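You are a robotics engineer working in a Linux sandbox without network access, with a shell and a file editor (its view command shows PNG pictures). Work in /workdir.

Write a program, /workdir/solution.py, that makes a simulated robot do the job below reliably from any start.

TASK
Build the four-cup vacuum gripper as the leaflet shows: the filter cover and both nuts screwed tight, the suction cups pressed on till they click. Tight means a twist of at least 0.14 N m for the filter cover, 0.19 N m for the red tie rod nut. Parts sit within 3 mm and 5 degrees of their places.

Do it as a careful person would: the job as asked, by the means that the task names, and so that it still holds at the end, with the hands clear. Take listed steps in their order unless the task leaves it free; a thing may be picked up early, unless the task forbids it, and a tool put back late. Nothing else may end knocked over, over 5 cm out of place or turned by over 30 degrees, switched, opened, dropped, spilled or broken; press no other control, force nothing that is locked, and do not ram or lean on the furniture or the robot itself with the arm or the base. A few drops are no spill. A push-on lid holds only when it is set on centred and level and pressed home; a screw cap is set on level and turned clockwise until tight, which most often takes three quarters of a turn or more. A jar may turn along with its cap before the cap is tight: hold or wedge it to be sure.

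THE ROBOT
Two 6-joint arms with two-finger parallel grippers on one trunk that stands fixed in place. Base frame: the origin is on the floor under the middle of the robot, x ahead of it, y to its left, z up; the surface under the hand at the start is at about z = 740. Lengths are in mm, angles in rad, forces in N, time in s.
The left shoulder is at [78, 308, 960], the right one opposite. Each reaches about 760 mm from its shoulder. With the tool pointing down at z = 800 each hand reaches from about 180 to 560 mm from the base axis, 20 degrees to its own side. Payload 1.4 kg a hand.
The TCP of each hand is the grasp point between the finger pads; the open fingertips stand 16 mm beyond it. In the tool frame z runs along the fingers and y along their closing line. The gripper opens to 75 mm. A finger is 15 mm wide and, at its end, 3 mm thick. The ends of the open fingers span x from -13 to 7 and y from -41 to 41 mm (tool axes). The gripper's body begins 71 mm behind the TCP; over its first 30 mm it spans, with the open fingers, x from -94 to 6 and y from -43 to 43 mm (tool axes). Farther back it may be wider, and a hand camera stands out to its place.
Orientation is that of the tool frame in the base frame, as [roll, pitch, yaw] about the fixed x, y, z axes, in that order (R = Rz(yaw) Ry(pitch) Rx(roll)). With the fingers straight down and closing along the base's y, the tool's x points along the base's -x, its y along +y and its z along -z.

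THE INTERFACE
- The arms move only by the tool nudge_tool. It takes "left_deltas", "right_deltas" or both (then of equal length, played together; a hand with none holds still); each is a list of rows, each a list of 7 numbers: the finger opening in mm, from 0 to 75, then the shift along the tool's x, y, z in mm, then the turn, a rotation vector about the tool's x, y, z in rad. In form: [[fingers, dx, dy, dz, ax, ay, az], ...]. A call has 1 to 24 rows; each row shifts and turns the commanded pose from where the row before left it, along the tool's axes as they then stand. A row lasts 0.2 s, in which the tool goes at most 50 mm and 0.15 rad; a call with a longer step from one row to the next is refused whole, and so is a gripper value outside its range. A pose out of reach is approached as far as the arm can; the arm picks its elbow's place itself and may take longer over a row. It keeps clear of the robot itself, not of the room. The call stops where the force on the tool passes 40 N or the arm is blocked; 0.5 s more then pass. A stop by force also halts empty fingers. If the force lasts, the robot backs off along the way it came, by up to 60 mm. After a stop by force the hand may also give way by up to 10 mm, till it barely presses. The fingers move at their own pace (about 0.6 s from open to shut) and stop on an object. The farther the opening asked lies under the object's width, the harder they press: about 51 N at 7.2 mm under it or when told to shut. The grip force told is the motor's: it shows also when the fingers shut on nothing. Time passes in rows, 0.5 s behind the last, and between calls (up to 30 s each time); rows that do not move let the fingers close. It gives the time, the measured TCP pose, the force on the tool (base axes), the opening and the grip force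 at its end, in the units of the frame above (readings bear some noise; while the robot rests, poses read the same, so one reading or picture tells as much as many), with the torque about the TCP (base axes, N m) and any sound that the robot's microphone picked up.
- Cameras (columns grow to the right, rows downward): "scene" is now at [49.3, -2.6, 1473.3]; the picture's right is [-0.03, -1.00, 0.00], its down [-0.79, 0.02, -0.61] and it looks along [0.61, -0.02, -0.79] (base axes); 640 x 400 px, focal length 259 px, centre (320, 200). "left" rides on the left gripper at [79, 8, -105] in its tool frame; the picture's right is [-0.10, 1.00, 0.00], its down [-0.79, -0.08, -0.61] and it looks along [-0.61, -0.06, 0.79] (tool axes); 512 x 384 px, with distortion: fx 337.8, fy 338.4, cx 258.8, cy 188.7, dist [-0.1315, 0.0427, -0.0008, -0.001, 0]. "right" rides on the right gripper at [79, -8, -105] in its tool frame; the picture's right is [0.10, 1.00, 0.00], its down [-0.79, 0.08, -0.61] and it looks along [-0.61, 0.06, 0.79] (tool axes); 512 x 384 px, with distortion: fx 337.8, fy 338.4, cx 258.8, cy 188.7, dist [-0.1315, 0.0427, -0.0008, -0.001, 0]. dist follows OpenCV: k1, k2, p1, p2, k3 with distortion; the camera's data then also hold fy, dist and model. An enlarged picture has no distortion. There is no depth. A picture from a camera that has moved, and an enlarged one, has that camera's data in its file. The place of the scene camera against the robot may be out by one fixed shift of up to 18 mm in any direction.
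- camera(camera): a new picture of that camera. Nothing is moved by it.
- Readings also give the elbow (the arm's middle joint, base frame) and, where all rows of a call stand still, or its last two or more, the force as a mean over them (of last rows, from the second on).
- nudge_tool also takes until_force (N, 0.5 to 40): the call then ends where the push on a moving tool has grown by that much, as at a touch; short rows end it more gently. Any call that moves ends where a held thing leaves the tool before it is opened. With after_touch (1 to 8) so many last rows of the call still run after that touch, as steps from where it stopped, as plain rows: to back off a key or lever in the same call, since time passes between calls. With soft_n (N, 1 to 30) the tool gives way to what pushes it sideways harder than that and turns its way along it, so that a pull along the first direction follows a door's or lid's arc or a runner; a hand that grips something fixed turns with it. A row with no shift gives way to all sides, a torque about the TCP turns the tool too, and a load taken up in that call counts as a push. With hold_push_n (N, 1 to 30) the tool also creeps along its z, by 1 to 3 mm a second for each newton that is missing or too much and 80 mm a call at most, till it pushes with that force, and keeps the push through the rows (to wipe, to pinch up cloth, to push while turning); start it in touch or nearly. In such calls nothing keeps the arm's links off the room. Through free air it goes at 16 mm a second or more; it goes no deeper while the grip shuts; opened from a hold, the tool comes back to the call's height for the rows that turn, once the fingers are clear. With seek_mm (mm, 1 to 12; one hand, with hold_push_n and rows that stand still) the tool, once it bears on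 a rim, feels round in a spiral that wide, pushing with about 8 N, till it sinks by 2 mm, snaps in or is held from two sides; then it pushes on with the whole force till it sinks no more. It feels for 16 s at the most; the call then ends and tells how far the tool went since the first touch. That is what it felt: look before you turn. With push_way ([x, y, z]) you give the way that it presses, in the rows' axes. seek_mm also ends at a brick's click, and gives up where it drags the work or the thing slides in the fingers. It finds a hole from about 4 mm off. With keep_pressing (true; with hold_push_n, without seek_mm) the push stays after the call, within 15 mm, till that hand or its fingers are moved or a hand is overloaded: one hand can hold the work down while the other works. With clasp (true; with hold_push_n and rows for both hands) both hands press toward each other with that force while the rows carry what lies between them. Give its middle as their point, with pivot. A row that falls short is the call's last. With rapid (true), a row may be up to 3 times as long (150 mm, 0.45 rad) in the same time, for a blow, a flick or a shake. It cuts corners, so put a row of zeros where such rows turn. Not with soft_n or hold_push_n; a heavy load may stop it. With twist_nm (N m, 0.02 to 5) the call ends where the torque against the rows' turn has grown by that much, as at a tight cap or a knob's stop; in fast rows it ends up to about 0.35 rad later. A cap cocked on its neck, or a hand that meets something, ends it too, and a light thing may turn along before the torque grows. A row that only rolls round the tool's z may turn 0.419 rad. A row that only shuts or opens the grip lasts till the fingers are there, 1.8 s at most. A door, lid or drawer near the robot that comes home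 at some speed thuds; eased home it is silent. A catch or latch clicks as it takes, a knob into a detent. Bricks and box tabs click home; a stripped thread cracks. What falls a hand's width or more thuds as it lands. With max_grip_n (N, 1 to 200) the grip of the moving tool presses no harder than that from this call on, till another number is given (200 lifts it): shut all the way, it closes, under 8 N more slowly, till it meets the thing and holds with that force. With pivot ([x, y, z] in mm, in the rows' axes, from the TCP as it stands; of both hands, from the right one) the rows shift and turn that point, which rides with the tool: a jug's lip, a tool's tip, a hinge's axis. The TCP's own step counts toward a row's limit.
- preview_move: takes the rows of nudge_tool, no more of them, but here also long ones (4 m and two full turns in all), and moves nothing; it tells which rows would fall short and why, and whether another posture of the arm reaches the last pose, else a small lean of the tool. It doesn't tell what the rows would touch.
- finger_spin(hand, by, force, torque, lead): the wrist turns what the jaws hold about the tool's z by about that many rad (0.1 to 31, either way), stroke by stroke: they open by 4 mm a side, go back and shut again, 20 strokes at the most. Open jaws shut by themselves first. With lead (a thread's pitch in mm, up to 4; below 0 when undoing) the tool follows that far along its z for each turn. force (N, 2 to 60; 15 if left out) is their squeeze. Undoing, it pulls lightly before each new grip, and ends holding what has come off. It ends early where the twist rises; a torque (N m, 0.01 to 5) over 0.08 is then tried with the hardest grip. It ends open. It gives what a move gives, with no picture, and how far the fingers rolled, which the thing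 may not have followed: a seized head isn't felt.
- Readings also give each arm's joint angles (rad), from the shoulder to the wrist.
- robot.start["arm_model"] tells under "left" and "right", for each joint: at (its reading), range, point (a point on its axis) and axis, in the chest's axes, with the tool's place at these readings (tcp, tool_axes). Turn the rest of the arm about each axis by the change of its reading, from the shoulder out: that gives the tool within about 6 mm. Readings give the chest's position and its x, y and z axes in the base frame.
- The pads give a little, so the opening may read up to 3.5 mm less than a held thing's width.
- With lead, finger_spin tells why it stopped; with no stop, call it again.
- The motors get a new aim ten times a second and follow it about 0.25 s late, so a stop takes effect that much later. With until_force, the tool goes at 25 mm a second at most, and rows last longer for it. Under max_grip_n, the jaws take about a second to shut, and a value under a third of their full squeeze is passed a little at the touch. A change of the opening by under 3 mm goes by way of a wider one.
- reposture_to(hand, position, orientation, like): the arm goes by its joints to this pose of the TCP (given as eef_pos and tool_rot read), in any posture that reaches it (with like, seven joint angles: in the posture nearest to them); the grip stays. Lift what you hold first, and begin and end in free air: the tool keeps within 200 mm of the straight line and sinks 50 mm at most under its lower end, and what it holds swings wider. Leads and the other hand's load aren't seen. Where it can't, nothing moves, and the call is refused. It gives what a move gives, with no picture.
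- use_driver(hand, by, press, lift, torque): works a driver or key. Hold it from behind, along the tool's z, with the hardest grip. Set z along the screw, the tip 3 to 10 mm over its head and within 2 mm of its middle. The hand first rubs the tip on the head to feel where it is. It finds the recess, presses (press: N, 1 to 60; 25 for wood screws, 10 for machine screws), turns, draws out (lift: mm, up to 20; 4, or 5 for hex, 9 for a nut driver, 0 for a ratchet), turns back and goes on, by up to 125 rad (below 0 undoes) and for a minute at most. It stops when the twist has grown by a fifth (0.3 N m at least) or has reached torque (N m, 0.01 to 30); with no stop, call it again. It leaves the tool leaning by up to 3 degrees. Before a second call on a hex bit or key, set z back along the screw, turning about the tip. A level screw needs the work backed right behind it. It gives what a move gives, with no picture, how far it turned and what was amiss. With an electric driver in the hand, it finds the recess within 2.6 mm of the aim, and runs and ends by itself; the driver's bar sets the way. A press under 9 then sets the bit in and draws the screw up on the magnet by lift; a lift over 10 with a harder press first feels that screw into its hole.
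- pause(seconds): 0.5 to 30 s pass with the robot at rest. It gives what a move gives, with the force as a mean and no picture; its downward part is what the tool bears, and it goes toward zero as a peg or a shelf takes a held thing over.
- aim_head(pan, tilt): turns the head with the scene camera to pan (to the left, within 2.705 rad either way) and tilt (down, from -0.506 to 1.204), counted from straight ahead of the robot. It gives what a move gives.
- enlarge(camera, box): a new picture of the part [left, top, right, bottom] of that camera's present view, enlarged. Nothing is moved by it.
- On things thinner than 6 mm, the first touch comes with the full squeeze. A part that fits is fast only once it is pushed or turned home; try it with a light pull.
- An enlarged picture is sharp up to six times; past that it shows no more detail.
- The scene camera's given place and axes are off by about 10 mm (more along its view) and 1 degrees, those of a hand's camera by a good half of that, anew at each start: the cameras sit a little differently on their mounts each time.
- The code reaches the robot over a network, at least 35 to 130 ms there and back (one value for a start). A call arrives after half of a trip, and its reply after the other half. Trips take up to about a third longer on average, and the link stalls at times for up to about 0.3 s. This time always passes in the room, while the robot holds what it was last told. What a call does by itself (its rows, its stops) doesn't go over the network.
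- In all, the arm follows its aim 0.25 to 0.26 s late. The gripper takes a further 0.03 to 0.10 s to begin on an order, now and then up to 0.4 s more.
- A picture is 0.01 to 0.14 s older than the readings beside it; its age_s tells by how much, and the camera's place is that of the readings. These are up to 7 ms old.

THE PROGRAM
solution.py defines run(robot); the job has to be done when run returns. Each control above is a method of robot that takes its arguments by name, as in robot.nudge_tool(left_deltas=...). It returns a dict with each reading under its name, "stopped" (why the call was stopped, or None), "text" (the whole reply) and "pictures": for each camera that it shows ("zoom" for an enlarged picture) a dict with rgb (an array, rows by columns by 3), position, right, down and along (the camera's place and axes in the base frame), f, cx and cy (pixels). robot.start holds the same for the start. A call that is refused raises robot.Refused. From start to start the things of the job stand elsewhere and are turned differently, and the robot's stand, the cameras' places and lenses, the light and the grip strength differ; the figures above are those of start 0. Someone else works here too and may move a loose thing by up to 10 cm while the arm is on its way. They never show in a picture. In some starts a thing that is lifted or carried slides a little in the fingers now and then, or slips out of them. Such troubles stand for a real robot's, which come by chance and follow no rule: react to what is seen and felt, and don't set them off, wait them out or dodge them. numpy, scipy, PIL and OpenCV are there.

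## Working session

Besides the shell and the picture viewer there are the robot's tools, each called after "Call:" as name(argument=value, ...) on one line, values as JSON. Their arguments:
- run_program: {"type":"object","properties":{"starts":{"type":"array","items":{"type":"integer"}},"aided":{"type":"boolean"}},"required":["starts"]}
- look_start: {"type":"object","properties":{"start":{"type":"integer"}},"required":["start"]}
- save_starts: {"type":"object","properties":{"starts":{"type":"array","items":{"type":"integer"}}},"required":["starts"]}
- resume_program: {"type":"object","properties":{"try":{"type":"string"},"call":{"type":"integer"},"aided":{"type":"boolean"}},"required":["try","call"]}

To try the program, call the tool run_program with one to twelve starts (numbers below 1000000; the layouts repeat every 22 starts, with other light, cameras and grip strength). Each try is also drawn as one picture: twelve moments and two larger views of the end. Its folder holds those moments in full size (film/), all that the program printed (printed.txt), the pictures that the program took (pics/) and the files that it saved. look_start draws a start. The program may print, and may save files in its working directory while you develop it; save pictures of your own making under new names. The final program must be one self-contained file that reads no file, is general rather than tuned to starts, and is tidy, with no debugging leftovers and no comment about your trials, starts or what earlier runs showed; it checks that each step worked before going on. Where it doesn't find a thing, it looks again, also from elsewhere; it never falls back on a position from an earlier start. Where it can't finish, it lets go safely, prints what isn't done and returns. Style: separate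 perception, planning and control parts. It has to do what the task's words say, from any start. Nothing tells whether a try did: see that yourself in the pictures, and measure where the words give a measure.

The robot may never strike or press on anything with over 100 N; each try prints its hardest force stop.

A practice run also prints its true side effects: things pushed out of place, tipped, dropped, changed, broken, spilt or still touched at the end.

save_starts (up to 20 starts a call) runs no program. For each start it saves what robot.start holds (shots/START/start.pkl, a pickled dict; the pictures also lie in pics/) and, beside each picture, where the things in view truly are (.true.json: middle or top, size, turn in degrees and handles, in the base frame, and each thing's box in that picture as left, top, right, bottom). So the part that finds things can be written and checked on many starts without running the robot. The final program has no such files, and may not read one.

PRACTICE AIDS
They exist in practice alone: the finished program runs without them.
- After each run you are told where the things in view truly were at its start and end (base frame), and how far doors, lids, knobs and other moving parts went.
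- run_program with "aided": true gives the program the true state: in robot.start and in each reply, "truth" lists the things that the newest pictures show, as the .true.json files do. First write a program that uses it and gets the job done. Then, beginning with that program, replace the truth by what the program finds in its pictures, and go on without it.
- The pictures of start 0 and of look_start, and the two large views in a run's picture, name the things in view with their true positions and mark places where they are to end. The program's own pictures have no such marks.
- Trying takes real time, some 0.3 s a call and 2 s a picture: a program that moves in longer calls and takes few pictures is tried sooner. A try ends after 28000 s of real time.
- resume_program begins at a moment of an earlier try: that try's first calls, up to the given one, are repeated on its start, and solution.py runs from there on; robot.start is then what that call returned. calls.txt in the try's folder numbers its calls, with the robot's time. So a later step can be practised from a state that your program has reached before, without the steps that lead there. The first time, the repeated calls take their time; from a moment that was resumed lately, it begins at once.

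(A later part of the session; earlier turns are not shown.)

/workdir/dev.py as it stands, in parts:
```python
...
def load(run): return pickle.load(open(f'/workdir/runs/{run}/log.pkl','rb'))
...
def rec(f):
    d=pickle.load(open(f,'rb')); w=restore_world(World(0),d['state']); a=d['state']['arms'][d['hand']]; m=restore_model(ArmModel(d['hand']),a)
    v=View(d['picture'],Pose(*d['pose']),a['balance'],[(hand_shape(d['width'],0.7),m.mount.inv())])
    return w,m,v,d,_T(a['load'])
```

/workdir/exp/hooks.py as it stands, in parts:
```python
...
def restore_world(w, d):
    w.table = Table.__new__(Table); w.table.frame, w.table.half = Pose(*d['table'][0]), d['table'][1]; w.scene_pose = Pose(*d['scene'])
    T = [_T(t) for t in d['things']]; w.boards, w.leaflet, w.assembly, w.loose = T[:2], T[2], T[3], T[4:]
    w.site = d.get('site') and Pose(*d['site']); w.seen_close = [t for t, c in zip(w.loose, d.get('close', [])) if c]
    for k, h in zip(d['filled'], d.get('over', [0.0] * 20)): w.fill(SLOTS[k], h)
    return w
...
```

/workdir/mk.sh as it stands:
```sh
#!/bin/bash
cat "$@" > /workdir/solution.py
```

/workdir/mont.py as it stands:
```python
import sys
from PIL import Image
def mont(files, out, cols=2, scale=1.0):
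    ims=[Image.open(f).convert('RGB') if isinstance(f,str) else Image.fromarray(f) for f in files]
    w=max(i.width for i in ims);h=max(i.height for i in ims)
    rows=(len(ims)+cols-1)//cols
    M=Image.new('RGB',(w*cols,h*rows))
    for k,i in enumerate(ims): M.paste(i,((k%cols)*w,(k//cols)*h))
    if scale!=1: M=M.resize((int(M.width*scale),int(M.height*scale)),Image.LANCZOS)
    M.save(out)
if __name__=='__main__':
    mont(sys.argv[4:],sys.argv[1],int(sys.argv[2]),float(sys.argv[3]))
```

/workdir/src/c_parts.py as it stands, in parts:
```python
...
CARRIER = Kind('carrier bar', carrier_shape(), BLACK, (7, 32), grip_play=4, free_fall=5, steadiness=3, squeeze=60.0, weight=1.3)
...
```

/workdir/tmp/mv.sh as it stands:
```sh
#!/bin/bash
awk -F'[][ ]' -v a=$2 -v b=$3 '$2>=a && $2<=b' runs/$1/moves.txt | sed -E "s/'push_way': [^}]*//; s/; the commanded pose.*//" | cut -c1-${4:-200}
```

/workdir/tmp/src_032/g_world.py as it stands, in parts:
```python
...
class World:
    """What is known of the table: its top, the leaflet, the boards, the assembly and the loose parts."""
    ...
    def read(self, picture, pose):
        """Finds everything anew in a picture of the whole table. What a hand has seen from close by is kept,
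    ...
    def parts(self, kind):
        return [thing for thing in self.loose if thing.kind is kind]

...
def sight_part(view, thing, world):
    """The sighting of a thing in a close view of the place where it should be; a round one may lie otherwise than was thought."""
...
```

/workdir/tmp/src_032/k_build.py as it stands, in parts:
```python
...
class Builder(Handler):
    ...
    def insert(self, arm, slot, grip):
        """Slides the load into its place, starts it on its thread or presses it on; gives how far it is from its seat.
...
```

```bash
cd /workdir && cat tmp/four.py | head -20; ./py tmp/four.py 032_69/1373 032_69/1383 032_69/1388 032_69/1396; tmp/mv.sh 032_start69 1377 1390 200
```

```text
import cv2,sys,numpy as np,glob
ims=[]
for a in sys.argv[1:]:
    r,c=a.split('/'); f=sorted(glob.glob(f'/workdir/runs/{r.replace("_","_start")}/v{int(c):04d}_*.jpg'))[-1]
    im=cv2.imread(f); im=cv2.resize(im,(640,480),interpolation=cv2.INTER_AREA) if im.shape[1]<1200 else cv2.resize(im,(640,480),interpolation=cv2.INTER_AREA)
    cv2.putText(im,a,(5,20),0,.7,(0,0,255),2); ims.append(im)
n=2 if len(ims)<=4 else 3
while len(ims)%n: ims.append(0*ims[0])
im=np.vstack([np.hstack(ims[k:k+n]) for k in range(0,len(ims),n)])
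cv2.imwrite('/workdir/tmp/a.png',im if n==2 else cv2.resize(im,None,fx=.8,fy=.8,interpolation=cv2.INTER_AREA))
[1377 2332.7] nudge r 4  p [403.6, 5.7, 877.4] F [0.6, -1.4, -0.5] T [0.02, 0.01, 0.03] w 30.4 16.8 
[1378 2334.7] nudge r 6  p [404.8, 7.1, 874.9] F [0.3, -1.4, 2.3] T [-0.01, 0.01, 0.05] w 30.4 16.6 
[1379 2336.3] nudge r 4  p [405.2, 6.5, 875.1] F [-1.5, -0.3, -0.1] T [-0.01, 0.0, -0.03] w 30.4 16.3 
[1380 2338.7] nudge r 8  p [404.3, 8.1, 901.3] F [-0.2, 0.1, -0.5] T [0.02, 0.01, 0.05] w 30.0 17.5 
[1381 2340.2] nudge r 4  p [404.6, 5.8, 891.5] F [0.7, 0.5, 0.3] T [-0.01, 0.04, 0.03] w 30.0 18.2 
[1382 2341.5] pause r 0 {'seconds': 0.5} p [404.6, 5.8, 891.5] F [0.35, 0.34, 0.09] T [0.01, 0.01, 0.0] w 30.0 17.5 
[1384 2343.6] nudge r 1  p [404.5, 5.8, 891.5] F [0.42, 0.65, 0.28] T [0.0, 0.0, 0.0] w 30.0 17.8 
[1385 2347.6] nudge r 12  p [483.5, -113.3, 793.8] F [0.3, -0.1, 0.1] T [0.0, 0.0, -0.03] w 30.0 17.2 
[1386 2348.9] pause r 0 {'seconds': 0.5} p [483.8, -113.1, 794.0] F [0.19, -0.1, 0.19] T [0.02, 0.0, 0.03] w 30.0 17.6 
[1387 2350.2] pause r 0 {'seconds': 0.5} p [483.7, -113.1, 794.0] F [0.03, 0.27, -0.04] T [0.02, 0.0, 0.02] w 30.0 18.0 
[1389 2358.8] nudge r 5  p [481.7, -113.0, 772.3] F [0.2, 0.8, 0.8] T [0.0, -0.03, 0.0] w 30.0 17.5 
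[1390 2360.4] nudge r 4  p [480.5, -113.9, 765.2] F [-0.1, 0.2, 1.3] T [-0.03, 0.02, 0.03] w 30.0 17.6 
```

View /workdir/tmp/a.png

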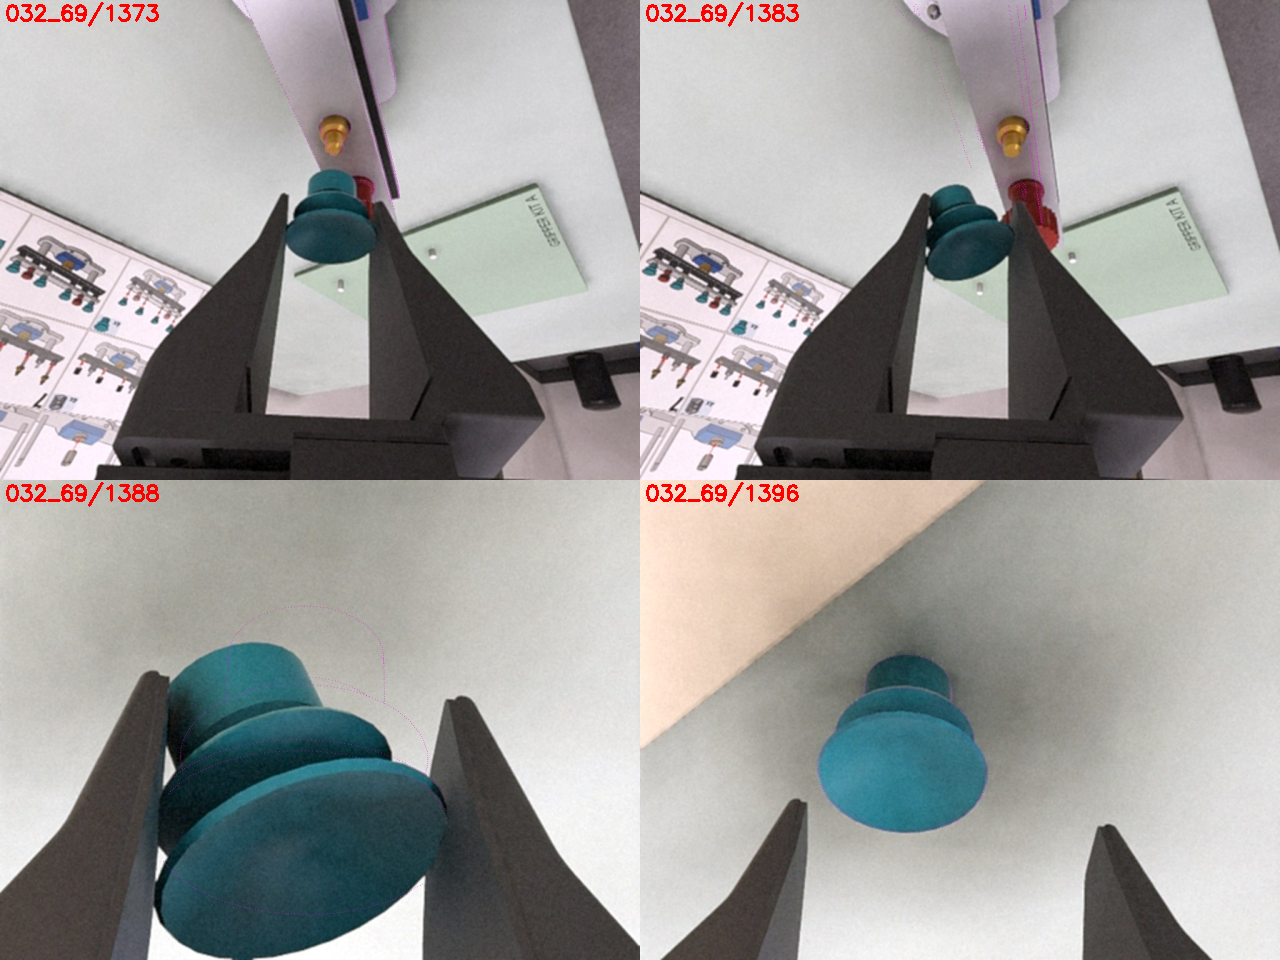

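```bash
cd /workdir && grep -h -c "" /dev/null; for f in runs/0[23]*/log.txt; do grep -H -B1 "SETBACK the flange is not" $f | grep -v SETBACK | sed 's/runs.//; s/.log.txt//' | cut -c1-170; done | head -40; echo; grep -l "CHECKPOINT end" runs/0[23]*/log.txt | wc -l; for f in runs/0[23]*/log.txt; do grep -H -B1 "SETBACK the .* is not where" $f | grep "sight" | grep -E "TRUE\[ *-?([4-9][0-9]|1[0-9][0-9])\.|TRUE\[ *-?[0-9.]+ +-?([4-9][0-9]|1[0-9][0-9])\." | sed 's/runs.//; s/.log.txt//' | cut -c1-170; done
```

```text
0
025_start30-[1490 2618s] assembly 0.05 835 [ 0.64  0.71 -0.07] [-0.   0.   0.4] TRUE[-180.5 -590.  -759.9] tilt108 yaw102.0
025_start31-[899 1496s] assembly 0.2 150 [ 1.81 -0.34  0.12] [ 0.1 -0.  -0.4] TRUE[-1.8  3.2 -0.1] tilt0 yaw-117.0
025_start41-[1145 2106s] assembly 0.3 684 [ 2.57 -0.93  0.05] [-0.  -0.  -0.3] TRUE[-9.6  3.  -0.1] tilt0 yaw-126.0
026_start33-[823 1366s] assembly 0.29 608 [-3.17 -1.15  0.02] [ 0.  -0.  -0.3] TRUE[-15.8  11.2  -0. ] tilt0 yaw-110.0
--
026_start33-[1020 1758s] assembly 0.41 1099 [ 2.43 -4.16 -0.03] [-0.1 -0.  -4.2] TRUE[3.2 7.3 0. ] tilt0 yaw-120.0
032_start69-[1383 2342s] assembly 0.29 485 [-9.19  3.8  -0.1 ] [-0.  -0.  -3.4] TRUE[16.6  6.8  0.1] tilt0 yaw-113.0

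46
021_start6-[92 164s] sight plunger 0.0 0.0 [-503.6   236.76    0.  ] [  -0.     0.  -104.6] TRUE[ 497.7 -198.9  -20.2] tilt77 yaw27.0
022_start5-[328 555s] sight carrier bar 0.08 -0.56 [-18.72  16.96  -0.04] [-0.1  0.   5.2] TRUE[-23.4 -81.7   0.1] tilt0 yaw-8.0
025_start31-[1570 2927s] sight suction cup 0.0 0.0 [113.01 357.91   0.  ] [-0.  -0.  44.7] TRUE[-115.7 -903.2  105.5] tilt0 yaw-155.0
026_start40-[556 897s] sight plunger 0.0 0.0 [-73.51 318.36  -7.98] [-0.   0.3  0. ] TRUE[195.6 -70.6  52.8] tilt0 yaw101.0
031_start42-[524 772s] sight spacer 0.0 0.0 [  40.79 -304.28  -10.51] [ 34.9 -84.  -35.5] TRUE[-62. 230. -12.] tilt90 yaw-36.0
031_start48-[574 902s] sight spring 0.0 0.0 [446.24  -4.3   -8.  ] [-0.  -0.1  0. ] TRUE[-246.   47.    0.] tilt0 yaw83.0
032_start61-[650 1093s] sight spring 0.03 -0.34 [19.73 10.6   0.  ] [-0. -0. -0.] TRUE[35.2 80.7 -0. ] tilt0 yaw121.0
```

```bash
cd /workdir && sleep 150; cut -c1-200 tmp/m1.txt tmp/m2.txt; pgrep -f mock.py
```

```text
21 left 0 sim 997 cpu 21 legs 28 maxcost 6.2 | SITE [309.56 469.74 740.  ] 124 ['filter element']
0 left 0 sim 945 cpu 18 legs 27 maxcost 2.4 | SITE [306.62  16.8  740.  ] 90 ['filter cover', 'spring']
1 left 0 sim 1041 cpu 16 legs 29 maxcost 4.1 | SITE [387.45 124.44 740.  ] 80 ['spacer', 'spacer']
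2 left 0 sim 982 cpu 16 legs 29 maxcost 2.2 | SITE [352.93  33.26 740.  ] 60 ['filter cover']
3 left 0 sim 915 cpu 13 legs 26 maxcost 2.2 | SITE [379.    54.08 740.  ] 70 ['nut']
4 left 0 sim 1022 cpu 16 legs 30 maxcost 5.4 | SITE [385.72  15.74 740.  ] 80 ['suction cup', 'spacer', 'spring']
5 left 0 sim 918 cpu 13 legs 25 maxcost 1.8 | SITE [411.12  51.98 740.  ] 90 []
6 left 0 sim 906 cpu 13 legs 25 maxcost 3.1 | SITE [437.04 203.44 740.  ] 80 []
7 left 0 sim 956 cpu 15 legs 27 maxcost 2.2 | SITE [347.37 128.16 740.  ] 80 []
8 left 0 sim 1034 cpu 17 legs 29 maxcost 3.6 | SITE [320.44  54.78 740.  ] 80 ['suction cup', 'suction cup']
9 left 0 sim 1035 cpu 20 legs 30 maxcost 3.5 | SITE [359.04  64.6  740.  ] 70 ['filter cover', 'nut']
10 left 0 sim 885 cpu 19 legs 24 maxcost 1.0 | SITE [395.35 183.88 740.  ] 100 []
11 left 0 sim 939 cpu 20 legs 27 maxcost 2.6 | SITE [321.85 114.2  740.  ] 80 ['suction cup']
12 left 0 sim 1031 cpu 18 legs 29 maxcost 2.3 | SITE [362.42 126.03 740.  ] 70 []
13 left 0 sim 997 cpu 16 legs 28 maxcost 3.8 | SITE [315.15  75.79 740.  ] 70 ['spacer']
14 left 0 sim 960 cpu 15 legs 27 maxcost 3.2 | SITE [379.61 -91.88 740.  ] 120 ['suction cup']
15 left 0 sim 1125 cpu 18 legs 32 maxcost 3.8 | SITE [396.69  89.46 740.  ] 60 ['suction cup', 'filter cover', 'spacer']
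16 left 0 sim 1075 cpu 18 legs 30 maxcost 3.5 | SITE [397.74 154.71 740.  ] 90 []
17 left 0 sim 912 cpu 13 legs 25 maxcost 2.5 | SITE [384.75 -31.68 740.  ] 110 ['spacer']
18 left 0 sim 961 cpu 14 legs 26 maxcost 2.5 | SITE [353.95  94.01 740.  ] 80 ['filter cover']
19 left 0 sim 958 cpu 16 legs 28 maxcost 2.4 | SITE [440.12 197.6  740.  ] 100 []
20 left 0 sim 1063 cpu 19 legs 31 maxcost 4.2 | SITE [426.92 158.28 740.  ] 90 []
```

```bash
cd /workdir && cat > tmp/x.py <<'EOF'
import sys; sys.path.insert(0,'/workdir')
import dev
from dev import *
World.add_round_parts=lambda *a:None
_sb=sight_bar; out=[]
def sb(e,g,*a):
    s=_sb(e,g,*a)
    if g.kind is CARRIER: out.append(f'{s.fit.support:.2f}'+('F' if s.thing.fallen else ''))
    return s
dev.__dict__['sight_bar']=sb
for r in sorted(glob.glob(f'runs/{sys.argv[1]}_start*')):
    fs=sorted(glob.glob(r+'/v*_scan.pkl'))[:1]
    for f in fs:
        s=pickle.load(open(f,'rb')); pic=s['picture']; pic['rgb']=pic['rgb'].astype(np.float32); w=restore_world(World(0),s['state']); w.loose=[]; w.read(pic,w.scene_pose)
    for l in open(r+'/log.txt'):
        if '] sight carrier' in l:
            f=f"{r}/v{int(l[1:].split()[0]):04d}_sight.pkl"; w,m,v,d,_=rec(f); sight_part(v,w.parts(CARRIER)[0],w)
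    print(r[5:],*out,flush=True); out.clear()
EOF
./py tmp/x.py 031 > tmp/o1.txt & ./py tmp/x.py 032 > tmp/o2.txt; wait; cat tmp/o1.txt tmp/o2.txt; df -h /workdir | tail -1
```

```text
031_start109 0.93 0.86 0.88
031_start42 0.85 0.86
031_start45 0.88 0.84
031_start46 0.86 0.82
031_start48 0.91 0.87
031_start57 0.89 0.87
031_start58 0.89 0.89
031_start59 0.90 0.89
031_start60 0.90
031_start62 0.89 0.90
031_start75 0.86 0.87
031_start87 0.88 0.81 0.79 0.75
032_start131 0.90 0.79
032_start153 0.92 0.87 0.86 0.88
032_start44 0.86 0.86
032_start49 0.89 0.80 0.78F 0.72F 0.78F 0.72F 0.66F 0.64F
032_start50 0.78 0.88
032_start51 0.83
032_start52 0.86 0.87
032_start55 0.87 0.89
032_start56 0.84 0.90
032_start61 0.87 0.85
032_start69 0.91 0.89
032_start82 0.89 0.89
/dev/vda        252G   24G   58G  30% /
```

```bash
cd /workdir && cat > final.sh <<'EOF'
#!/bin/bash
cd /workdir; cat src/*.py | grep -v '#dev$' > "${1:-solution.py}"
EOF
chmod +x final.sh; ./final.sh tmp/final.py; python3 -m py_compile tmp/final.py && wc tmp/final.py; python3 -m pyflakes tmp/final.py 2>&1 | head; rm -rf tmp/src_035; cp -r src tmp/src_035; ./mk.sh src/*.py exp/hooks.py
```

```text
  2904  17857 148628 tmp/final.py
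python3.13: No module named pyflakes
```

Call:
run_program(starts=[54,63,73,77,71,64,67,68,70,79,80,81], aided=true)

```text
start 54: the program ran to its end; ended at 2229 s after 1330 calls; force stops 0; side effects: none; picture: runs/035_start54/film.png
truly, at the start (base frame, mm): gripper flange middle [498.0, 125.0, 796.0], turned -137.0 degrees; filter element middle [450.0, 290.0, 753.0], turned 180.0 degrees; spacer tube middle [583.0, 328.0, 762.0], turned -89.0 degrees; spacer tube middle [531.0, 419.0, 770.0], turned -84.0 degrees; carrier bar middle [394.0, 580.0, 766.0], turned 30.0 degrees; keeper bar middle [400.0, 460.0, 752.0], turned 0.0 degrees; coil spring middle [355.0, -247.0, 758.0], turned 140.0 degrees; cup plunger middle [404.0, -28.0, 770.0], turned -36.0 degrees; coil spring middle [468.0, -315.0, 750.0], turned -163.0 degrees; cup plunger middle [293.0, 21.0, 770.0], turned 136.0 degrees; coil spring middle [355.0, -108.0, 758.0], turned -114.0 degrees; cup plunger middle [235.0, -180.0, 770.0], turned 9.0 degrees; coil spring middle [406.0, -328.0, 750.0], turned -138.0 degrees; cup plunger middle [493.0, -31.0, 770.0], turned -60.0 degrees; filter cover middle [277.0, 173.0, 752.0], turned 50.0 degrees; red tie rod nut middle [303.0, -153.0, 763.0], turned -134.0 degrees
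truly, at the end (base frame, mm): gripper flange middle [390.0, 198.0, 796.0], turned 101.0 degrees; filter element middle [391.0, 198.0, 773.0], turned 171.0 degrees; spacer tube middle [406.0, 120.0, 774.0], turned -126.0 degrees; spacer tube middle [375.0, 276.0, 774.0], turned -93.0 degrees; carrier bar middle [390.0, 198.0, 814.0], turned -79.0 degrees; keeper bar middle [390.0, 198.0, 836.0], turned -79.0 degrees; cup plunger middle [397.0, 159.0, 823.0], turned -27.0 degrees; cup plunger middle [382.0, 237.0, 823.0], turned 25.0 degrees; coil spring middle [383.0, 238.0, 816.0], turned 70.0 degrees; coil spring middle [413.0, 80.0, 816.0], turned 126.0 degrees; cup plunger middle [412.0, 80.0, 823.0], turned -112.0 degrees; filter cover middle [390.0, 198.0, 780.0], turned 102.0 degrees; red tie rod nut middle [405.0, 119.0, 855.0], turned 179.0 degrees; red tie rod nut middle [376.0, 277.0, 855.0], turned -75.0 degrees; suction cup middle [412.0, 80.0, 858.0], turned 122.0 degrees; suction cup middle [397.0, 159.0, 858.0], turned 56.0 degrees
The vacuum gripper is built.

start 63: the program ran to its end; ended at 1872 s after 1211 calls; force stops 0; side effects: none; picture: runs/035_start63/film.png
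truly, at the start (base frame, mm): gripper flange middle [481.0, 108.0, 796.0], turned -82.0 degrees; filter element middle [631.0, 131.0, 753.0], turned -107.0 degrees; spacer tube middle [515.0, 286.0, 762.0], turned 163.0 degrees; spacer tube middle [447.0, 416.0, 770.0], turned 117.0 degrees; carrier bar middle [454.0, 583.0, 766.0], turned -164.0 degrees; keeper bar middle [491.0, 477.0, 752.0], turned 179.0 degrees; coil spring middle [627.0, 264.0, 750.0], turned 126.0 degrees; cup plunger middle [357.0, -77.0, 778.0], turned -3.0 degrees; coil spring middle [622.0, -303.0, 750.0], turned -44.0 degrees; cup plunger middle [308.0, -265.0, 778.0], turned -23.0 degrees; coil spring middle [333.0, 99.0, 750.0], turned 23.0 degrees; cup plunger middle [429.0, -326.0, 770.0], turned -108.0 degrees; coil spring middle [363.0, -15.0, 749.0], turned 0.0 degrees; cup plunger middle [473.0, -50.0, 778.0], turned -111.0 degrees; filter cover middle [322.0, 266.0, 752.0], turned -55.0 degrees; red tie rod nut middle [635.0, -113.0, 755.0], turned -36.0 degrees
truly, at the end (base frame, mm): gripper flange middle [438.0, 181.0, 796.0], turned -82.0 degrees; filter element middle [438.0, 181.0, 773.0], turned 174.0 degrees; spacer tube middle [449.0, 102.0, 774.0], turned 132.0 degrees; spacer tube middle [427.0, 261.0, 774.0], turned 119.0 degrees; carrier bar middle [437.0, 181.0, 814.0], turned 98.0 degrees; keeper bar middle [437.0, 181.0, 836.0], turned 98.0 degrees; coil spring middle [421.0, 299.0, 816.0], turned 65.0 degrees; cup plunger middle [432.0, 221.0, 823.0], turned -4.0 degrees; coil spring middle [443.0, 141.0, 816.0], turned 91.0 degrees; coil spring middle [432.0, 221.0, 816.0], turned 52.0 degrees; cup plunger middle [422.0, 300.0, 823.0], turned -17.0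 degrees; coil spring middle [453.0, 62.0, 816.0], turned -117.0 degrees; cup plunger middle [443.0, 142.0, 823.0], turned -157.0 degrees; filter cover middle [438.0, 181.0, 780.0], turned -59.0 degrees; red tie rod nut middle [635.0, -113.0, 755.0], turned -36.0 degrees; red tie rod nut middle [427.0, 260.0, 855.0], turned -157.0 degrees
Setback: no way was found to handle the nut.
Setback: no way was found to handle the nut.
Setback: no way was found to handle the nut.
Setback: no way was found to handle the nut.
Setback: no way was found to handle the nut.
Setback: no way was found to handle the nut.
Setback: no way was found to handle the nut.
This step has failed too often.
Not done: nut, suction cup, suction cup, suction cup, suction cup.

start 73: the program ran to its end; ended at 2351 s after 1418 calls; force stops 0; side effects: none; picture: runs/035_start73/film.png
truly, at the start (base frame, mm): gripper flange middle [446.0, 91.0, 796.0], turned 13.0 degrees; filter element middle [597.0, 315.0, 761.0], turned 75.0 degrees; spacer tube middle [431.0, 485.0, 762.0], turned -79.0 degrees; carrier bar middle [545.0, 406.0, 766.0], turned -178.0 degrees; keeper bar middle [485.0, 358.0, 752.0], turned 1.0 degrees; coil spring middle [338.0, -58.0, 750.0], turned 94.0 degrees; cup plunger middle [396.0, -126.0, 770.0], turned 75.0 degrees; coil spring middle [576.0, -420.0, 750.0], turned 40.0 degrees; cup plunger middle [421.0, -322.0, 778.0], turned -52.0 degrees; coil spring middle [365.0, -306.0, 758.0], turned -166.0 degrees; cup plunger middle [479.0, -95.0, 770.0], turned 10.0 degrees; coil spring middle [339.0, -97.0, 750.0], turned -173.0 degrees; cup plunger middle [595.0, -42.0, 770.0], turned 90.0 degrees; filter cover middle [550.0, -20.0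, 752.0], turned 174.0 degrees; red tie rod nut middle [442.0, -45.0, 755.0], turned -142.0 degrees; red tie rod nut middle [642.0, -19.0, 755.0], turned 4.0 degrees
truly, at the end (base frame, mm): gripper flange middle [360.0, 126.0, 796.0], turned -102.0 degrees; spacer tube middle [377.0, 204.0, 774.0], turned 156.0 degrees; spacer tube middle [344.0, 47.0, 774.0], turned -103.0 degrees; carrier bar middle [360.0, 126.0, 814.0], turned 78.0 degrees; keeper bar middle [360.0, 125.0, 836.0], turned -102.0 degrees; coil spring middle [352.0, 87.0, 816.0], turned -75.0 degrees; cup plunger middle [369.0, 165.0, 823.0], turned 11.0 degrees; cup plunger middle [351.0, 86.0, 823.0], turned 49.0 degrees; coil spring middle [369.0, 165.0, 816.0], turned -148.0 degrees; filter cover middle [360.0, 126.0, 780.0], turned -141.0 degrees; red tie rod nut middle [377.0, 204.0, 855.0], turned 18.0 degrees; red tie rod nut middle [343.0, 47.0, 855.0], turned -146.0 degrees; suction cup middle [385.0, 243.0, 858.0], turned -149.0 degrees; suction cup middle [351.0, 86.0, 858.0], turned -39.0 degrees; suction cup middle [334.0, 9.0, 858.0], turned -33.0 degrees; suction cup middle [369.0, 165.0, 858.0], turned -36.0 degrees
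The vacuum gripper is built.

start 77: the program ran to its end; ended at 743 s after 521 calls; force stops 0; side effects: none; picture: runs/035_start77/film.png
truly, at the start (base frame, mm): gripper flange middle [569.0, 106.0, 796.0], turned 56.0 degrees; filter element middle [437.0, 59.0, 753.0], turned -145.0 degrees; spacer tube middle [485.0, -34.0, 762.0], turned -28.0 degrees; spacer tube middle [626.0, 279.0, 762.0], turned -26.0 degrees; carrier bar middle [405.0, 495.0, 764.0], turned 156.0 degrees; keeper bar middle [423.0, 362.0, 752.0], turned 1.0 degrees; coil spring middle [564.0, -158.0, 758.0], turned -98.0 degrees; cup plunger middle [476.0, -425.0, 770.0], turned -49.0 degrees; coil spring middle [325.0, -410.0, 750.0], turned -65.0 degrees; cup plunger middle [384.0, -63.0, 770.0], turned 39.0 degrees; coil spring middle [682.0, -409.0, 750.0], turned -105.0 degrees; cup plunger middle [519.0, -413.0, 770.0], turned 7.0 degrees; coil spring middle [549.0, -248.0, 758.0], turned 89.0 degrees; cup plunger middle [643.0, -343.0, 770.0], turned -157.0 degrees; filter cover middle [421.0, 139.0, 752.0], turned -88.0 degrees; red tie rod nut middle [511.0, -95.0, 755.0], turned 116.0 degrees
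truly, at the end (base frame, mm): gripper flange middle [317.0, 119.0, 796.0], turned -100.0 degrees; filter element middle [317.0, 119.0, 773.0], turned -146.0 degrees; spacer tube middle [330.0, 198.0, 774.0], turned -29.0 degrees; spacer tube middle [303.0, 40.0, 774.0], turned -107.0 degrees; carrier bar middle [405.0, 495.0, 764.0], turned 156.0 degrees; keeper bar middle [423.0, 362.0, 752.0], turned 1.0 degrees; coil spring middle [564.0, -158.0, 758.0], turned -98.0 degrees; cup plunger middle [476.0, -425.0, 770.0], turned -49.0 degrees; coil spring middle [325.0, -410.0, 750.0], turned -65.0 degrees; cup plunger middle [384.0, -63.0, 770.0], turned 39.0 degrees; coil spring middle [682.0, -409.0, 750.0], turned -105.0 degrees; cup plunger middle [519.0, -413.0, 770.0], turned 7.0 degrees; cup plunger middle [643.0, -343.0, 770.0], turned -157.0 degrees; filter cover middle [317.0, 119.0, 780.0], turned -58.0 degrees; red tie rod nut middle [511.0, -95.0, 755.0], turned 116.0 degrees; red tie rod nut middle [282.0, -58.0, 755.0], turned 157.0 degrees
Setback: the spacer has slipped out of the fingers.
Setback: no way was found to handle the spacer.
Setback: no way was found to handle the spacer.
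Setback: no way was found to handle the spacer.
Setback: no way was found to handle the spacer.
Setback: no way was found to handle the spacer.
Setback: no way was found to handle the spacer.
This step has failed too often.
Not done: spacer, carrier bar, spring, spring, spring, spring, plunger, plunger, plunger, plunger, keeper bar, nut, nut, suction cup, suction cup, suction cup, suction cup.

start 71: the program ran to its end; ended at 845 s after 567 calls; force stops 0; side effects: vg flange is still touched; vg carrier is still touched; picture: runs/035_start71/film.png
truly, at the start (base frame, mm): gripper flange middle [432.0, -20.0, 796.0], turned -89.0 degrees; filter element middle [293.0, 40.0, 753.0], turned -61.0 degrees; spacer tube middle [568.0, 65.0, 762.0], turned -19.0 degrees; spacer tube middle [267.0, -33.0, 762.0], turned 58.0 degrees; carrier bar middle [442.0, 370.0, 766.0], turned -5.0 degrees; keeper bar middle [351.0, 262.0, 752.0], turned -176.0 degrees; coil spring middle [499.0, -557.0, 750.0], turned 86.0 degrees; cup plunger middle [440.0, -349.0, 778.0], turned -173.0 degrees; coil spring middle [656.0, -362.0, 750.0], turned -56.0 degrees; cup plunger middle [361.0, -456.0, 778.0], turned 18.0 degrees; coil spring middle [530.0, -410.0, 758.0], turned -141.0 degrees; cup plunger middle [591.0, -122.0, 770.0], turned 58.0 degrees; coil spring middle [224.0, -428.0, 750.0], turned 102.0 degrees; cup plunger middle [632.0, -495.0, 770.0], turned 18.0 degrees; filter cover middle [326.0, 96.0, 752.0], turned 53.0 degrees; red tie rod nut middle [275.0, -291.0, 763.0], turned 76.0 degrees
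truly, at the end (base frame, mm): gripper flange middle [290.0, 409.0, 1194.0], turned -3.0 degrees; filter element middle [302.0, 394.0, 1182.0], turned 34.0 degrees; spacer tube middle [356.0, 391.0, 1240.0], turned 43.0 degrees; spacer tube middle [246.0, 397.0, 1124.0], turned 12.0 degrees; carrier bar middle [292.0, 464.0, 1168.0], turned 30.0 degrees; keeper bar middle [345.0, 279.0, 752.0], turned -166.0 degrees; coil spring middle [499.0, -557.0, 750.0], turned 86.0 degrees; cup plunger middle [440.0, -349.0, 778.0], turned -173.0 degrees; coil spring middle [656.0, -362.0, 750.0], turned -56.0 degrees; cup plunger middle [361.0, -456.0, 778.0], turned 18.0 degrees; coil spring middle [530.0, -410.0, 758.0], turned -141.0 degrees; cup plunger middle [591.0, -122.0, 770.0], turned 58.0 degrees; coil spring middle [224.0, -428.0, 750.0], turned 102.0 degrees; cup plunger middle [632.0, -495.0, 770.0], turned 18.0 degrees; filter cover middle [298.0, 398.0, 1186.0], turned -54.0 degrees; red tie rod nut middle [275.0, -291.0, 763.0], turned 76.0 degrees
Setback: the flange is not where it was.
Setback: the hand does not get where it should.
Setback: the hand does not get where it should.
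Setback: the hand does not get where it should.
Setback: the flange, a board or the leaflet is not in view.
Setback: the flange, a board or the leaflet is not in view.
Setback: the flange, a board or the leaflet is not in view.
This step has failed too often.
Not done: carrier bar, spring, spring, spring, spring, plunger, plunger, plunger, plunger, keeper bar, nut, nut, suction cup, suction cup, suction cup, suction cup.

start 64: the program ran to its end; ended at 2577 s after 1568 calls; force stops 0; side effects: none; picture: runs/035_start64/film.png
truly, at the start (base frame, mm): gripper flange middle [531.0, 129.0, 796.0], turned -46.0 degrees; filter element middle [331.0, 70.0, 753.0], turned 72.0 degrees; spacer tube middle [372.0, 231.0, 762.0], turned -63.0 degrees; spacer tube middle [539.0, 250.0, 750.0], turned 177.0 degrees; carrier bar middle [515.0, 532.0, 765.0], turned -21.0 degrees; keeper bar middle [387.0, 407.0, 752.0], turned -10.0 degrees; coil spring middle [327.0, -208.0, 758.0], turned 0.0 degrees; cup plunger middle [355.0, 10.0, 770.0], turned 22.0 degrees; coil spring middle [565.0, -33.0, 750.0], turned 66.0 degrees; cup plunger middle [446.0, -76.0, 770.0], turned -85.0 degrees; coil spring middle [655.0, -58.0, 750.0], turned 81.0 degrees; cup plunger middle [699.0, -274.0, 770.0], turned 18.0 degrees; coil spring middle [608.0, -120.0, 749.0], turned -103.0 degrees; cup plunger middle [579.0, -313.0, 778.0], turned -173.0 degrees; filter cover middle [395.0, 331.0, 760.0], turned -116.0 degrees; red tie rod nut middle [345.0, -41.0, 755.0], turned -87.0 degrees
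truly, at the end (base frame, mm): gripper flange middle [384.0, 181.0, 796.0], turned -70.0 degrees; filter element middle [384.0, 181.0, 773.0], turned 4.0 degrees; spacer tube middle [357.0, 256.0, 774.0], turned -75.0 degrees; spacer tube middle [412.0, 106.0, 774.0], turned 65.0 degrees; carrier bar middle [384.0, 181.0, 814.0], turned -69.0 degrees; keeper bar middle [384.0, 180.0, 836.0], turned -70.0 degrees; coil spring middle [370.0, 219.0, 816.0], turned -168.0 degrees; cup plunger middle [370.0, 219.0, 823.0], turned -86.0 degrees; coil spring middle [398.0, 143.0, 816.0], turned 141.0 degrees; cup plunger middle [398.0, 144.0, 823.0], turned 152.0 degrees; coil spring middle [342.0, 293.0, 816.0], turned -163.0 degrees; cup plunger middle [426.0, 69.0, 823.0], turned -18.0 degrees; coil spring middle [427.0, 69.0, 816.0], turned 67.0 degrees; cup plunger middle [342.0, 293.0, 823.0], turned -85.0 degrees; filter cover middle [384.0, 181.0, 780.0], turned -67.0 degrees; red tie rod nut middle [356.0, 256.0, 855.0], turned -75.0 degrees
The vacuum gripper is built.

start 67: the program ran to its end; ended at 2622 s after 1625 calls; force stops 0; side effects: none; picture: runs/035_start67/film.png
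truly, at the start (base frame, mm): gripper flange middle [559.0, 63.0, 796.0], turned -95.0 degrees; filter element middle [333.0, 490.0, 753.0], turned 87.0 degrees; spacer tube middle [345.0, 111.0, 762.0], turned -88.0 degrees; spacer tube middle [403.0, 65.0, 762.0], turned 156.0 degrees; carrier bar middle [497.0, 403.0, 766.0], turned -14.0 degrees; keeper bar middle [555.0, 316.0, 752.0], turned 173.0 degrees; coil spring middle [516.0, -72.0, 750.0], turned -95.0 degrees; cup plunger middle [317.0, -60.0, 770.0], turned 98.0 degrees; cup plunger middle [401.0, -48.0, 770.0], turned -140.0 degrees; coil spring middle [750.0, -222.0, 750.0], turned -152.0 degrees; coil spring middle [482.0, -435.0, 750.0], turned 128.0 degrees; cup plunger middle [403.0, -345.0, 778.0], turned 27.0 degrees; filter cover middle [443.0, 164.0, 752.0], turned -50.0 degrees; red tie rod nut middle [567.0, -74.0, 755.0], turned -179.0 degrees; red tie rod nut middle [705.0, -165.0, 755.0], turned -9.0 degrees; suction cup middle [687.0, -82.0, 752.0], turned -105.0 degrees
truly, at the end (base frame, mm): gripper flange middle [362.0, 170.0, 796.0], turned -94.0 degrees; filter element middle [362.0, 170.0, 773.0], turned 73.0 degrees; spacer tube middle [368.0, 249.0, 774.0], turned -3.0 degrees; spacer tube middle [357.0, 90.0, 774.0], turned -178.0 degrees; carrier bar middle [362.0, 170.0, 814.0], turned -94.0 degrees; keeper bar middle [363.0, 170.0, 836.0], turned 86.0 degrees; filter cover middle [362.0, 170.0, 780.0], turned -18.0 degrees; red tie rod nut middle [357.0, 90.0, 855.0], turned 146.0 degrees; red tie rod nut middle [368.0, 249.0, 855.0], turned 48.0 degrees; suction cup middle [371.0, 289.0, 858.0], turned -15.0 degrees; suction cup middle [353.0, 50.0, 858.0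], turned 61.0 degrees; suction cup middle [360.0, 130.0, 858.0], turned 10.0 degrees; suction cup middle [365.0, 210.0, 858.0], turned 126.0 degrees
Setback: the fingers missed the spring.
The vacuum gripper is built.

start 68: the program ran to its end; ended at 1843 s after 1181 calls; force stops 0; side effects: none; picture: runs/035_start68/film.png
truly, at the start (base frame, mm): gripper flange middle [486.0, 67.0, 796.0], turned -92.0 degrees; filter element middle [296.0, 188.0, 753.0], turned -68.0 degrees; spacer tube middle [514.0, 315.0, 770.0], turned 30.0 degrees; spacer tube middle [638.0, 262.0, 762.0], turned -132.0 degrees; carrier bar middle [480.0, 465.0, 766.0], turned 18.0 degrees; keeper bar middle [581.0, 76.0, 744.0], turned 92.0 degrees; coil spring middle [575.0, -276.0, 758.0], turned 162.0 degrees; cup plunger middle [503.0, -341.0, 778.0], turned -1.0 degrees; coil spring middle [440.0, -300.0, 758.0], turned -83.0 degrees; cup plunger middle [571.0, -164.0, 778.0], turned -179.0 degrees; coil spring middle [317.0, -391.0, 749.0], turned 178.0 degrees; cup plunger middle [357.0, -163.0, 758.0], turned 6.0 degrees; coil spring middle [627.0, -58.0, 750.0], turned -88.0 degrees; cup plunger middle [440.0, -384.0, 770.0], turned -42.0 degrees; filter cover middle [319.0, 75.0, 752.0], turned -43.0 degrees; red tie rod nut middle [405.0, -67.0, 755.0], turned 96.0 degrees
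truly, at the end (base frame, mm): gripper flange middle [350.0, 52.0, 796.0], turned -127.0 degrees; filter element middle [351.0, 51.0, 773.0], turned -105.0 degrees; spacer tube middle [398.0, 116.0, 774.0], turned 164.0 degrees; spacer tube middle [302.0, -13.0, 774.0], turned -10.0 degrees; carrier bar middle [351.0, 51.0, 814.0], turned 53.0 degrees; keeper bar middle [581.0, 76.0, 744.0], turned 92.0 degrees; coil spring middle [306.0, 11.0, 815.0], turned 118.0 degrees; cup plunger middle [503.0, -341.0, 778.0], turned -1.0 degrees; coil spring middle [375.0, 84.0, 816.0], turned 125.0 degrees; cup plunger middle [571.0, -164.0, 778.0], turned -179.0 degrees; coil spring middle [423.0, 148.0, 816.0], turned 31.0 degrees; cup plunger middle [357.0, -163.0, 758.0], turned 6.0 degrees; cup plunger middle [440.0, -384.0, 770.0], turned -42.0 degrees; filter cover middle [350.0, 52.0, 780.0], turned -35.0 degrees; red tie rod nut middle [405.0, -67.0, 755.0], turned 96.0 degrees; red tie rod nut middle [474.0, -197.0, 763.0], turned -68.0 degrees
Setback: the spring has not stayed in its place.
Setback: the fingers missed the spring.
Setback: the spring is not where it was.
Setback: no spring is to be seen.
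Setback: no spring is to be seen.
Setback: the spring is not where it was.
Setback: the spring is not where it was.
Setback: the spring is not where it was.
This step has failed too often.
Not done: spring, plunger, plunger, plunger, plunger, keeper bar, nut, nut, suction cup, suction cup, suction cup, suction cup.

start 70: the program ran to its end; ended at 2513 s after 1559 calls; force stops 0; side effects: none; picture: runs/035_start70/film.png
truly, at the start (base frame, mm): gripper flange middle [602.0, -65.0, 796.0], turned 96.0 degrees; filter element middle [422.0, 204.0, 761.0], turned -100.0 degrees; spacer tube middle [693.0, -21.0, 762.0], turned -172.0 degrees; spacer tube middle [373.0, 67.0, 762.0], turned -177.0 degrees; carrier bar middle [500.0, 401.0, 764.0], turned 134.0 degrees; keeper bar middle [463.0, 261.0, 752.0], turned 0.0 degrees; coil spring middle [425.0, 16.0, 750.0], turned 125.0 degrees; cup plunger middle [394.0, -460.0, 778.0], turned -112.0 degrees; coil spring middle [336.0, -399.0, 750.0], turned 9.0 degrees; cup plunger middle [501.0, -231.0, 770.0], turned -109.0 degrees; coil spring middle [477.0, -391.0, 758.0], turned -124.0 degrees; cup plunger middle [475.0, -77.0, 770.0], turned -163.0 degrees; coil spring middle [684.0, -346.0, 750.0], turned 83.0 degrees; cup plunger middle [391.0, -149.0, 770.0], turned -30.0 degrees; filter cover middle [505.0, 97.0, 752.0], turned -96.0 degrees; red tie rod nut middle [716.0, -415.0, 755.0], turned 137.0 degrees
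truly, at the end (base frame, mm): gripper flange middle [368.0, 27.0, 796.0], turned 75.0 degrees; filter element middle [367.0, 27.0, 773.0], turned -110.0 degrees; spacer tube middle [348.0, -50.0, 774.0], turned 170.0 degrees; carrier bar middle [368.0, 27.0, 814.0], turned 75.0 degrees; keeper bar middle [367.0, 27.0, 836.0], turned -105.0 degrees; cup plunger middle [337.0, -89.0, 823.0], turned 180.0 degrees; coil spring middle [338.0, -89.0, 816.0], turned 156.0 degrees; cup plunger middle [377.0, 66.0, 823.0], turned -152.0 degrees; filter cover middle [368.0, 27.0, 780.0], turned -153.0 degrees; red tie rod nut middle [347.0, -50.0, 855.0], turned -64.0 degrees; red tie rod nut middle [388.0, 105.0, 855.0], turned -119.0 degrees; suction cup middle [377.0, 66.0, 858.0], turned 163.0 degrees; suction cup middle [337.0, -89.0, 858.0], turned -110.0 degrees; suction cup middle [358.0, -12.0, 858.0], turned 33.0 degrees; suction cup middle [398.0, 143.0, 858.0], turned -133.0 degrees
Setback: the spring is not where it was.
Setback: the arm was stopped on its way: stopped in row 8 (right hand): the held thing left the tool; the commanded pose is now the measured one.
Setback: the plunger has slipped out of the fingers.
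The vacuum gripper is built.

start 79: the program ran to its end; ended at 2583 s after 1567 calls; force stops 0; side effects: none; picture: runs/035_start79/film.png
truly, at the start (base frame, mm): gripper flange middle [504.0, -7.0, 796.0], turned -91.0 degrees; filter element middle [549.0, 160.0, 753.0], turned -31.0 degrees; spacer tube middle [325.0, 2.0, 762.0], turned -42.0 degrees; spacer tube middle [595.0, 24.0, 762.0], turned -86.0 degrees; carrier bar middle [480.0, 435.0, 766.0], turned 147.0 degrees; keeper bar middle [430.0, 316.0, 752.0], turned 1.0 degrees; coil spring middle [492.0, -497.0, 750.0], turned -132.0 degrees; cup plunger middle [377.0, -14.0, 770.0], turned 152.0 degrees; coil spring middle [489.0, -374.0, 758.0], turned 155.0 degrees; cup plunger middle [402.0, -89.0, 770.0], turned 129.0 degrees; coil spring middle [280.0, -114.0, 750.0], turned -101.0 degrees; cup plunger middle [544.0, -509.0, 770.0], turned 129.0 degrees; cup plunger middle [567.0, -231.0, 778.0], turned 151.0 degrees; filter cover middle [616.0, 135.0, 752.0], turned 82.0 degrees; red tie rod nut middle [512.0, -204.0, 763.0], turned -42.0 degrees; red tie rod nut middle [340.0, -137.0, 755.0], turned 72.0 degrees
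truly, at the end (base frame, mm): gripper flange middle [314.0, 78.0, 796.0], turned -120.0 degrees; filter element middle [314.0, 78.0, 773.0], turned -132.0 degrees; spacer tube middle [355.0, 146.0, 774.0], turned -88.0 degrees; carrier bar middle [314.0, 77.0, 814.0], turned -121.0 degrees; keeper bar middle [314.0, 78.0, 836.0], turned 59.0 degrees; red tie rod nut middle [274.0, 9.0, 855.0], turned 121.0 degrees; red tie rod nut middle [355.0, 147.0, 855.0], turned 24.0 degrees; suction cup middle [294.0, 43.0, 858.0], turned -112.0 degrees; suction cup middle [375.0, 181.0, 858.0], turned 138.0 degrees; suction cup middle [334.0, 112.0, 858.0], turned -36.0 degrees; suction cup middle [253.0, -26.0, 858.0], turned -65.0 degrees
Setback: the arm was stopped on its way: stopped in row 8 (left hand): the held thing left the tool; the commanded pose is now the measured one.
Setback: no way was found to handle the spacer.
The vacuum gripper is built.

start 80: the program ran to its end; ended at 2642 s after 1624 calls; force stops 0; side effects: none; picture: runs/035_start80/film.png
truly, at the start (base frame, mm): gripper flange middle [525.0, 12.0, 796.0], turned 87.0 degrees; filter element middle [366.0, 81.0, 753.0], turned 151.0 degrees; spacer tube middle [409.0, 111.0, 762.0], turned -52.0 degrees; spacer tube middle [480.0, 301.0, 770.0], turned 145.0 degrees; carrier bar middle [486.0, 464.0, 763.0], turned 28.0 degrees; keeper bar middle [661.0, 107.0, 744.0], turned 94.0 degrees; coil spring middle [721.0, -464.0, 750.0], turned 64.0 degrees; cup plunger middle [436.0, 25.0, 770.0], turned 63.0 degrees; coil spring middle [323.0, -251.0, 750.0], turned 68.0 degrees; cup plunger middle [600.0, -239.0, 778.0], turned -130.0 degrees; coil spring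 middle [405.0, -290.0, 758.0], turned -31.0 degrees; cup plunger middle [638.0, -433.0, 770.0], turned 162.0 degrees; coil spring middle [330.0, -360.0, 750.0], turned 107.0 degrees; cup plunger middle [458.0, -393.0, 778.0], turned -9.0 degrees; filter cover middle [425.0, 287.0, 760.0], turned 53.0 degrees; red tie rod nut middle [603.0, -143.0, 755.0], turned 153.0 degrees
truly, at the end (base frame, mm): gripper flange middle [383.0, -78.0, 796.0], turned 120.0 degrees; spacer tube middle [343.0, -8.0, 774.0], turned -97.0 degrees; spacer tube middle [423.0, -147.0, 774.0], turned 54.0 degrees; carrier bar middle [383.0, -78.0, 814.0], turned -60.0 degrees; keeper bar middle [383.0, -78.0, 836.0], turned 120.0 degrees; cup plunger middle [363.0, -44.0, 823.0], turned 110.0 degrees; filter cover middle [383.0, -78.0, 780.0], turned 101.0 degrees; red tie rod nut middle [343.0, -8.0, 855.0], turned 169.0 degrees; red tie rod nut middle [423.0, -147.0, 855.0], turned -158.0 degrees; suction cup middle [442.0, -183.0, 858.0], turned 116.0 degrees; suction cup middle [323.0, 26.0, 858.0], turned 113.0 degrees; suction cup middle [403.0, -113.0, 858.0], turned 18.0 degrees; suction cup middle [363.0, -44.0, 858.0], turned 161.0 degrees
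Setback: the suction cup is not where it was.
Setback: the spring does not go into its place.
The vacuum gripper is built.

start 81: the program ran to its end; ended at 2482 s after 1464 calls; force stops 0; side effects: none; picture: runs/035_start81/film.png
truly, at the start (base frame, mm): gripper flange middle [575.0, 127.0, 796.0], turned -150.0 degrees; filter element middle [448.0, 305.0, 761.0], turned -25.0 degrees; spacer tube middle [341.0, 183.0, 762.0], turned 25.0 degrees; spacer tube middle [430.0, 162.0, 762.0], turned -136.0 degrees; carrier bar middle [509.0, 589.0, 763.0], turned 57.0 degrees; keeper bar middle [604.0, 397.0, 752.0], turned -164.0 degrees; coil spring middle [665.0, -8.0, 750.0], turned -64.0 degrees; cup plunger middle [388.0, -64.0, 770.0], turned 51.0 degrees; coil spring middle [473.0, -75.0, 750.0], turned -179.0 degrees; cup plunger middle [434.0, -45.0, 770.0], turned -110.0 degrees; coil spring middle [519.0, -216.0, 758.0], turned -4.0 degrees; cup plunger middle [418.0, -302.0, 778.0], turned -155.0 degrees; coil spring middle [742.0, -268.0, 750.0], turned 54.0 degrees; cup plunger middle [565.0, -426.0, 770.0], turned -3.0 degrees; filter cover middle [393.0, 73.0, 752.0], turned -114.0 degrees; red tie rod nut middle [645.0, -109.0, 755.0], turned 177.0 degrees
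truly, at the end (base frame, mm): gripper flange middle [376.0, 63.0, 796.0], turned 49.0 degrees; filter element middle [376.0, 63.0, 773.0], turned -36.0 degrees; spacer tube middle [429.0, 124.0, 774.0], turned 83.0 degrees; spacer tube middle [323.0, 3.0, 774.0], turned 71.0 degrees; carrier bar middle [376.0, 63.0, 814.0], turned 49.0 degrees; keeper bar middle [375.0, 63.0, 836.0], turned -131.0 degrees; coil spring middle [455.0, 153.0, 816.0], turned 173.0 degrees; cup plunger middle [402.0, 93.0, 823.0], turned 79.0 degrees; coil spring middle [349.0, 33.0, 816.0], turned -138.0 degrees; cup plunger middle [349.0, 33.0, 823.0], turned 82.0 degrees; coil spring middle [402.0, 93.0, 816.0], turned 52.0 degrees; cup plunger middle [296.0, -27.0, 823.0], turned -36.0 degrees; coil spring middle [297.0, -27.0, 816.0], turned -5.0 degrees; filter cover middle [376.0, 63.0, 780.0], turned -173.0 degrees; red tie rod nut middle [323.0, 3.0, 855.0], turned -79.0 degrees; red tie rod nut middle [429.0, 124.0, 855.0], turned -152.0 degrees
The vacuum gripper is built.
```

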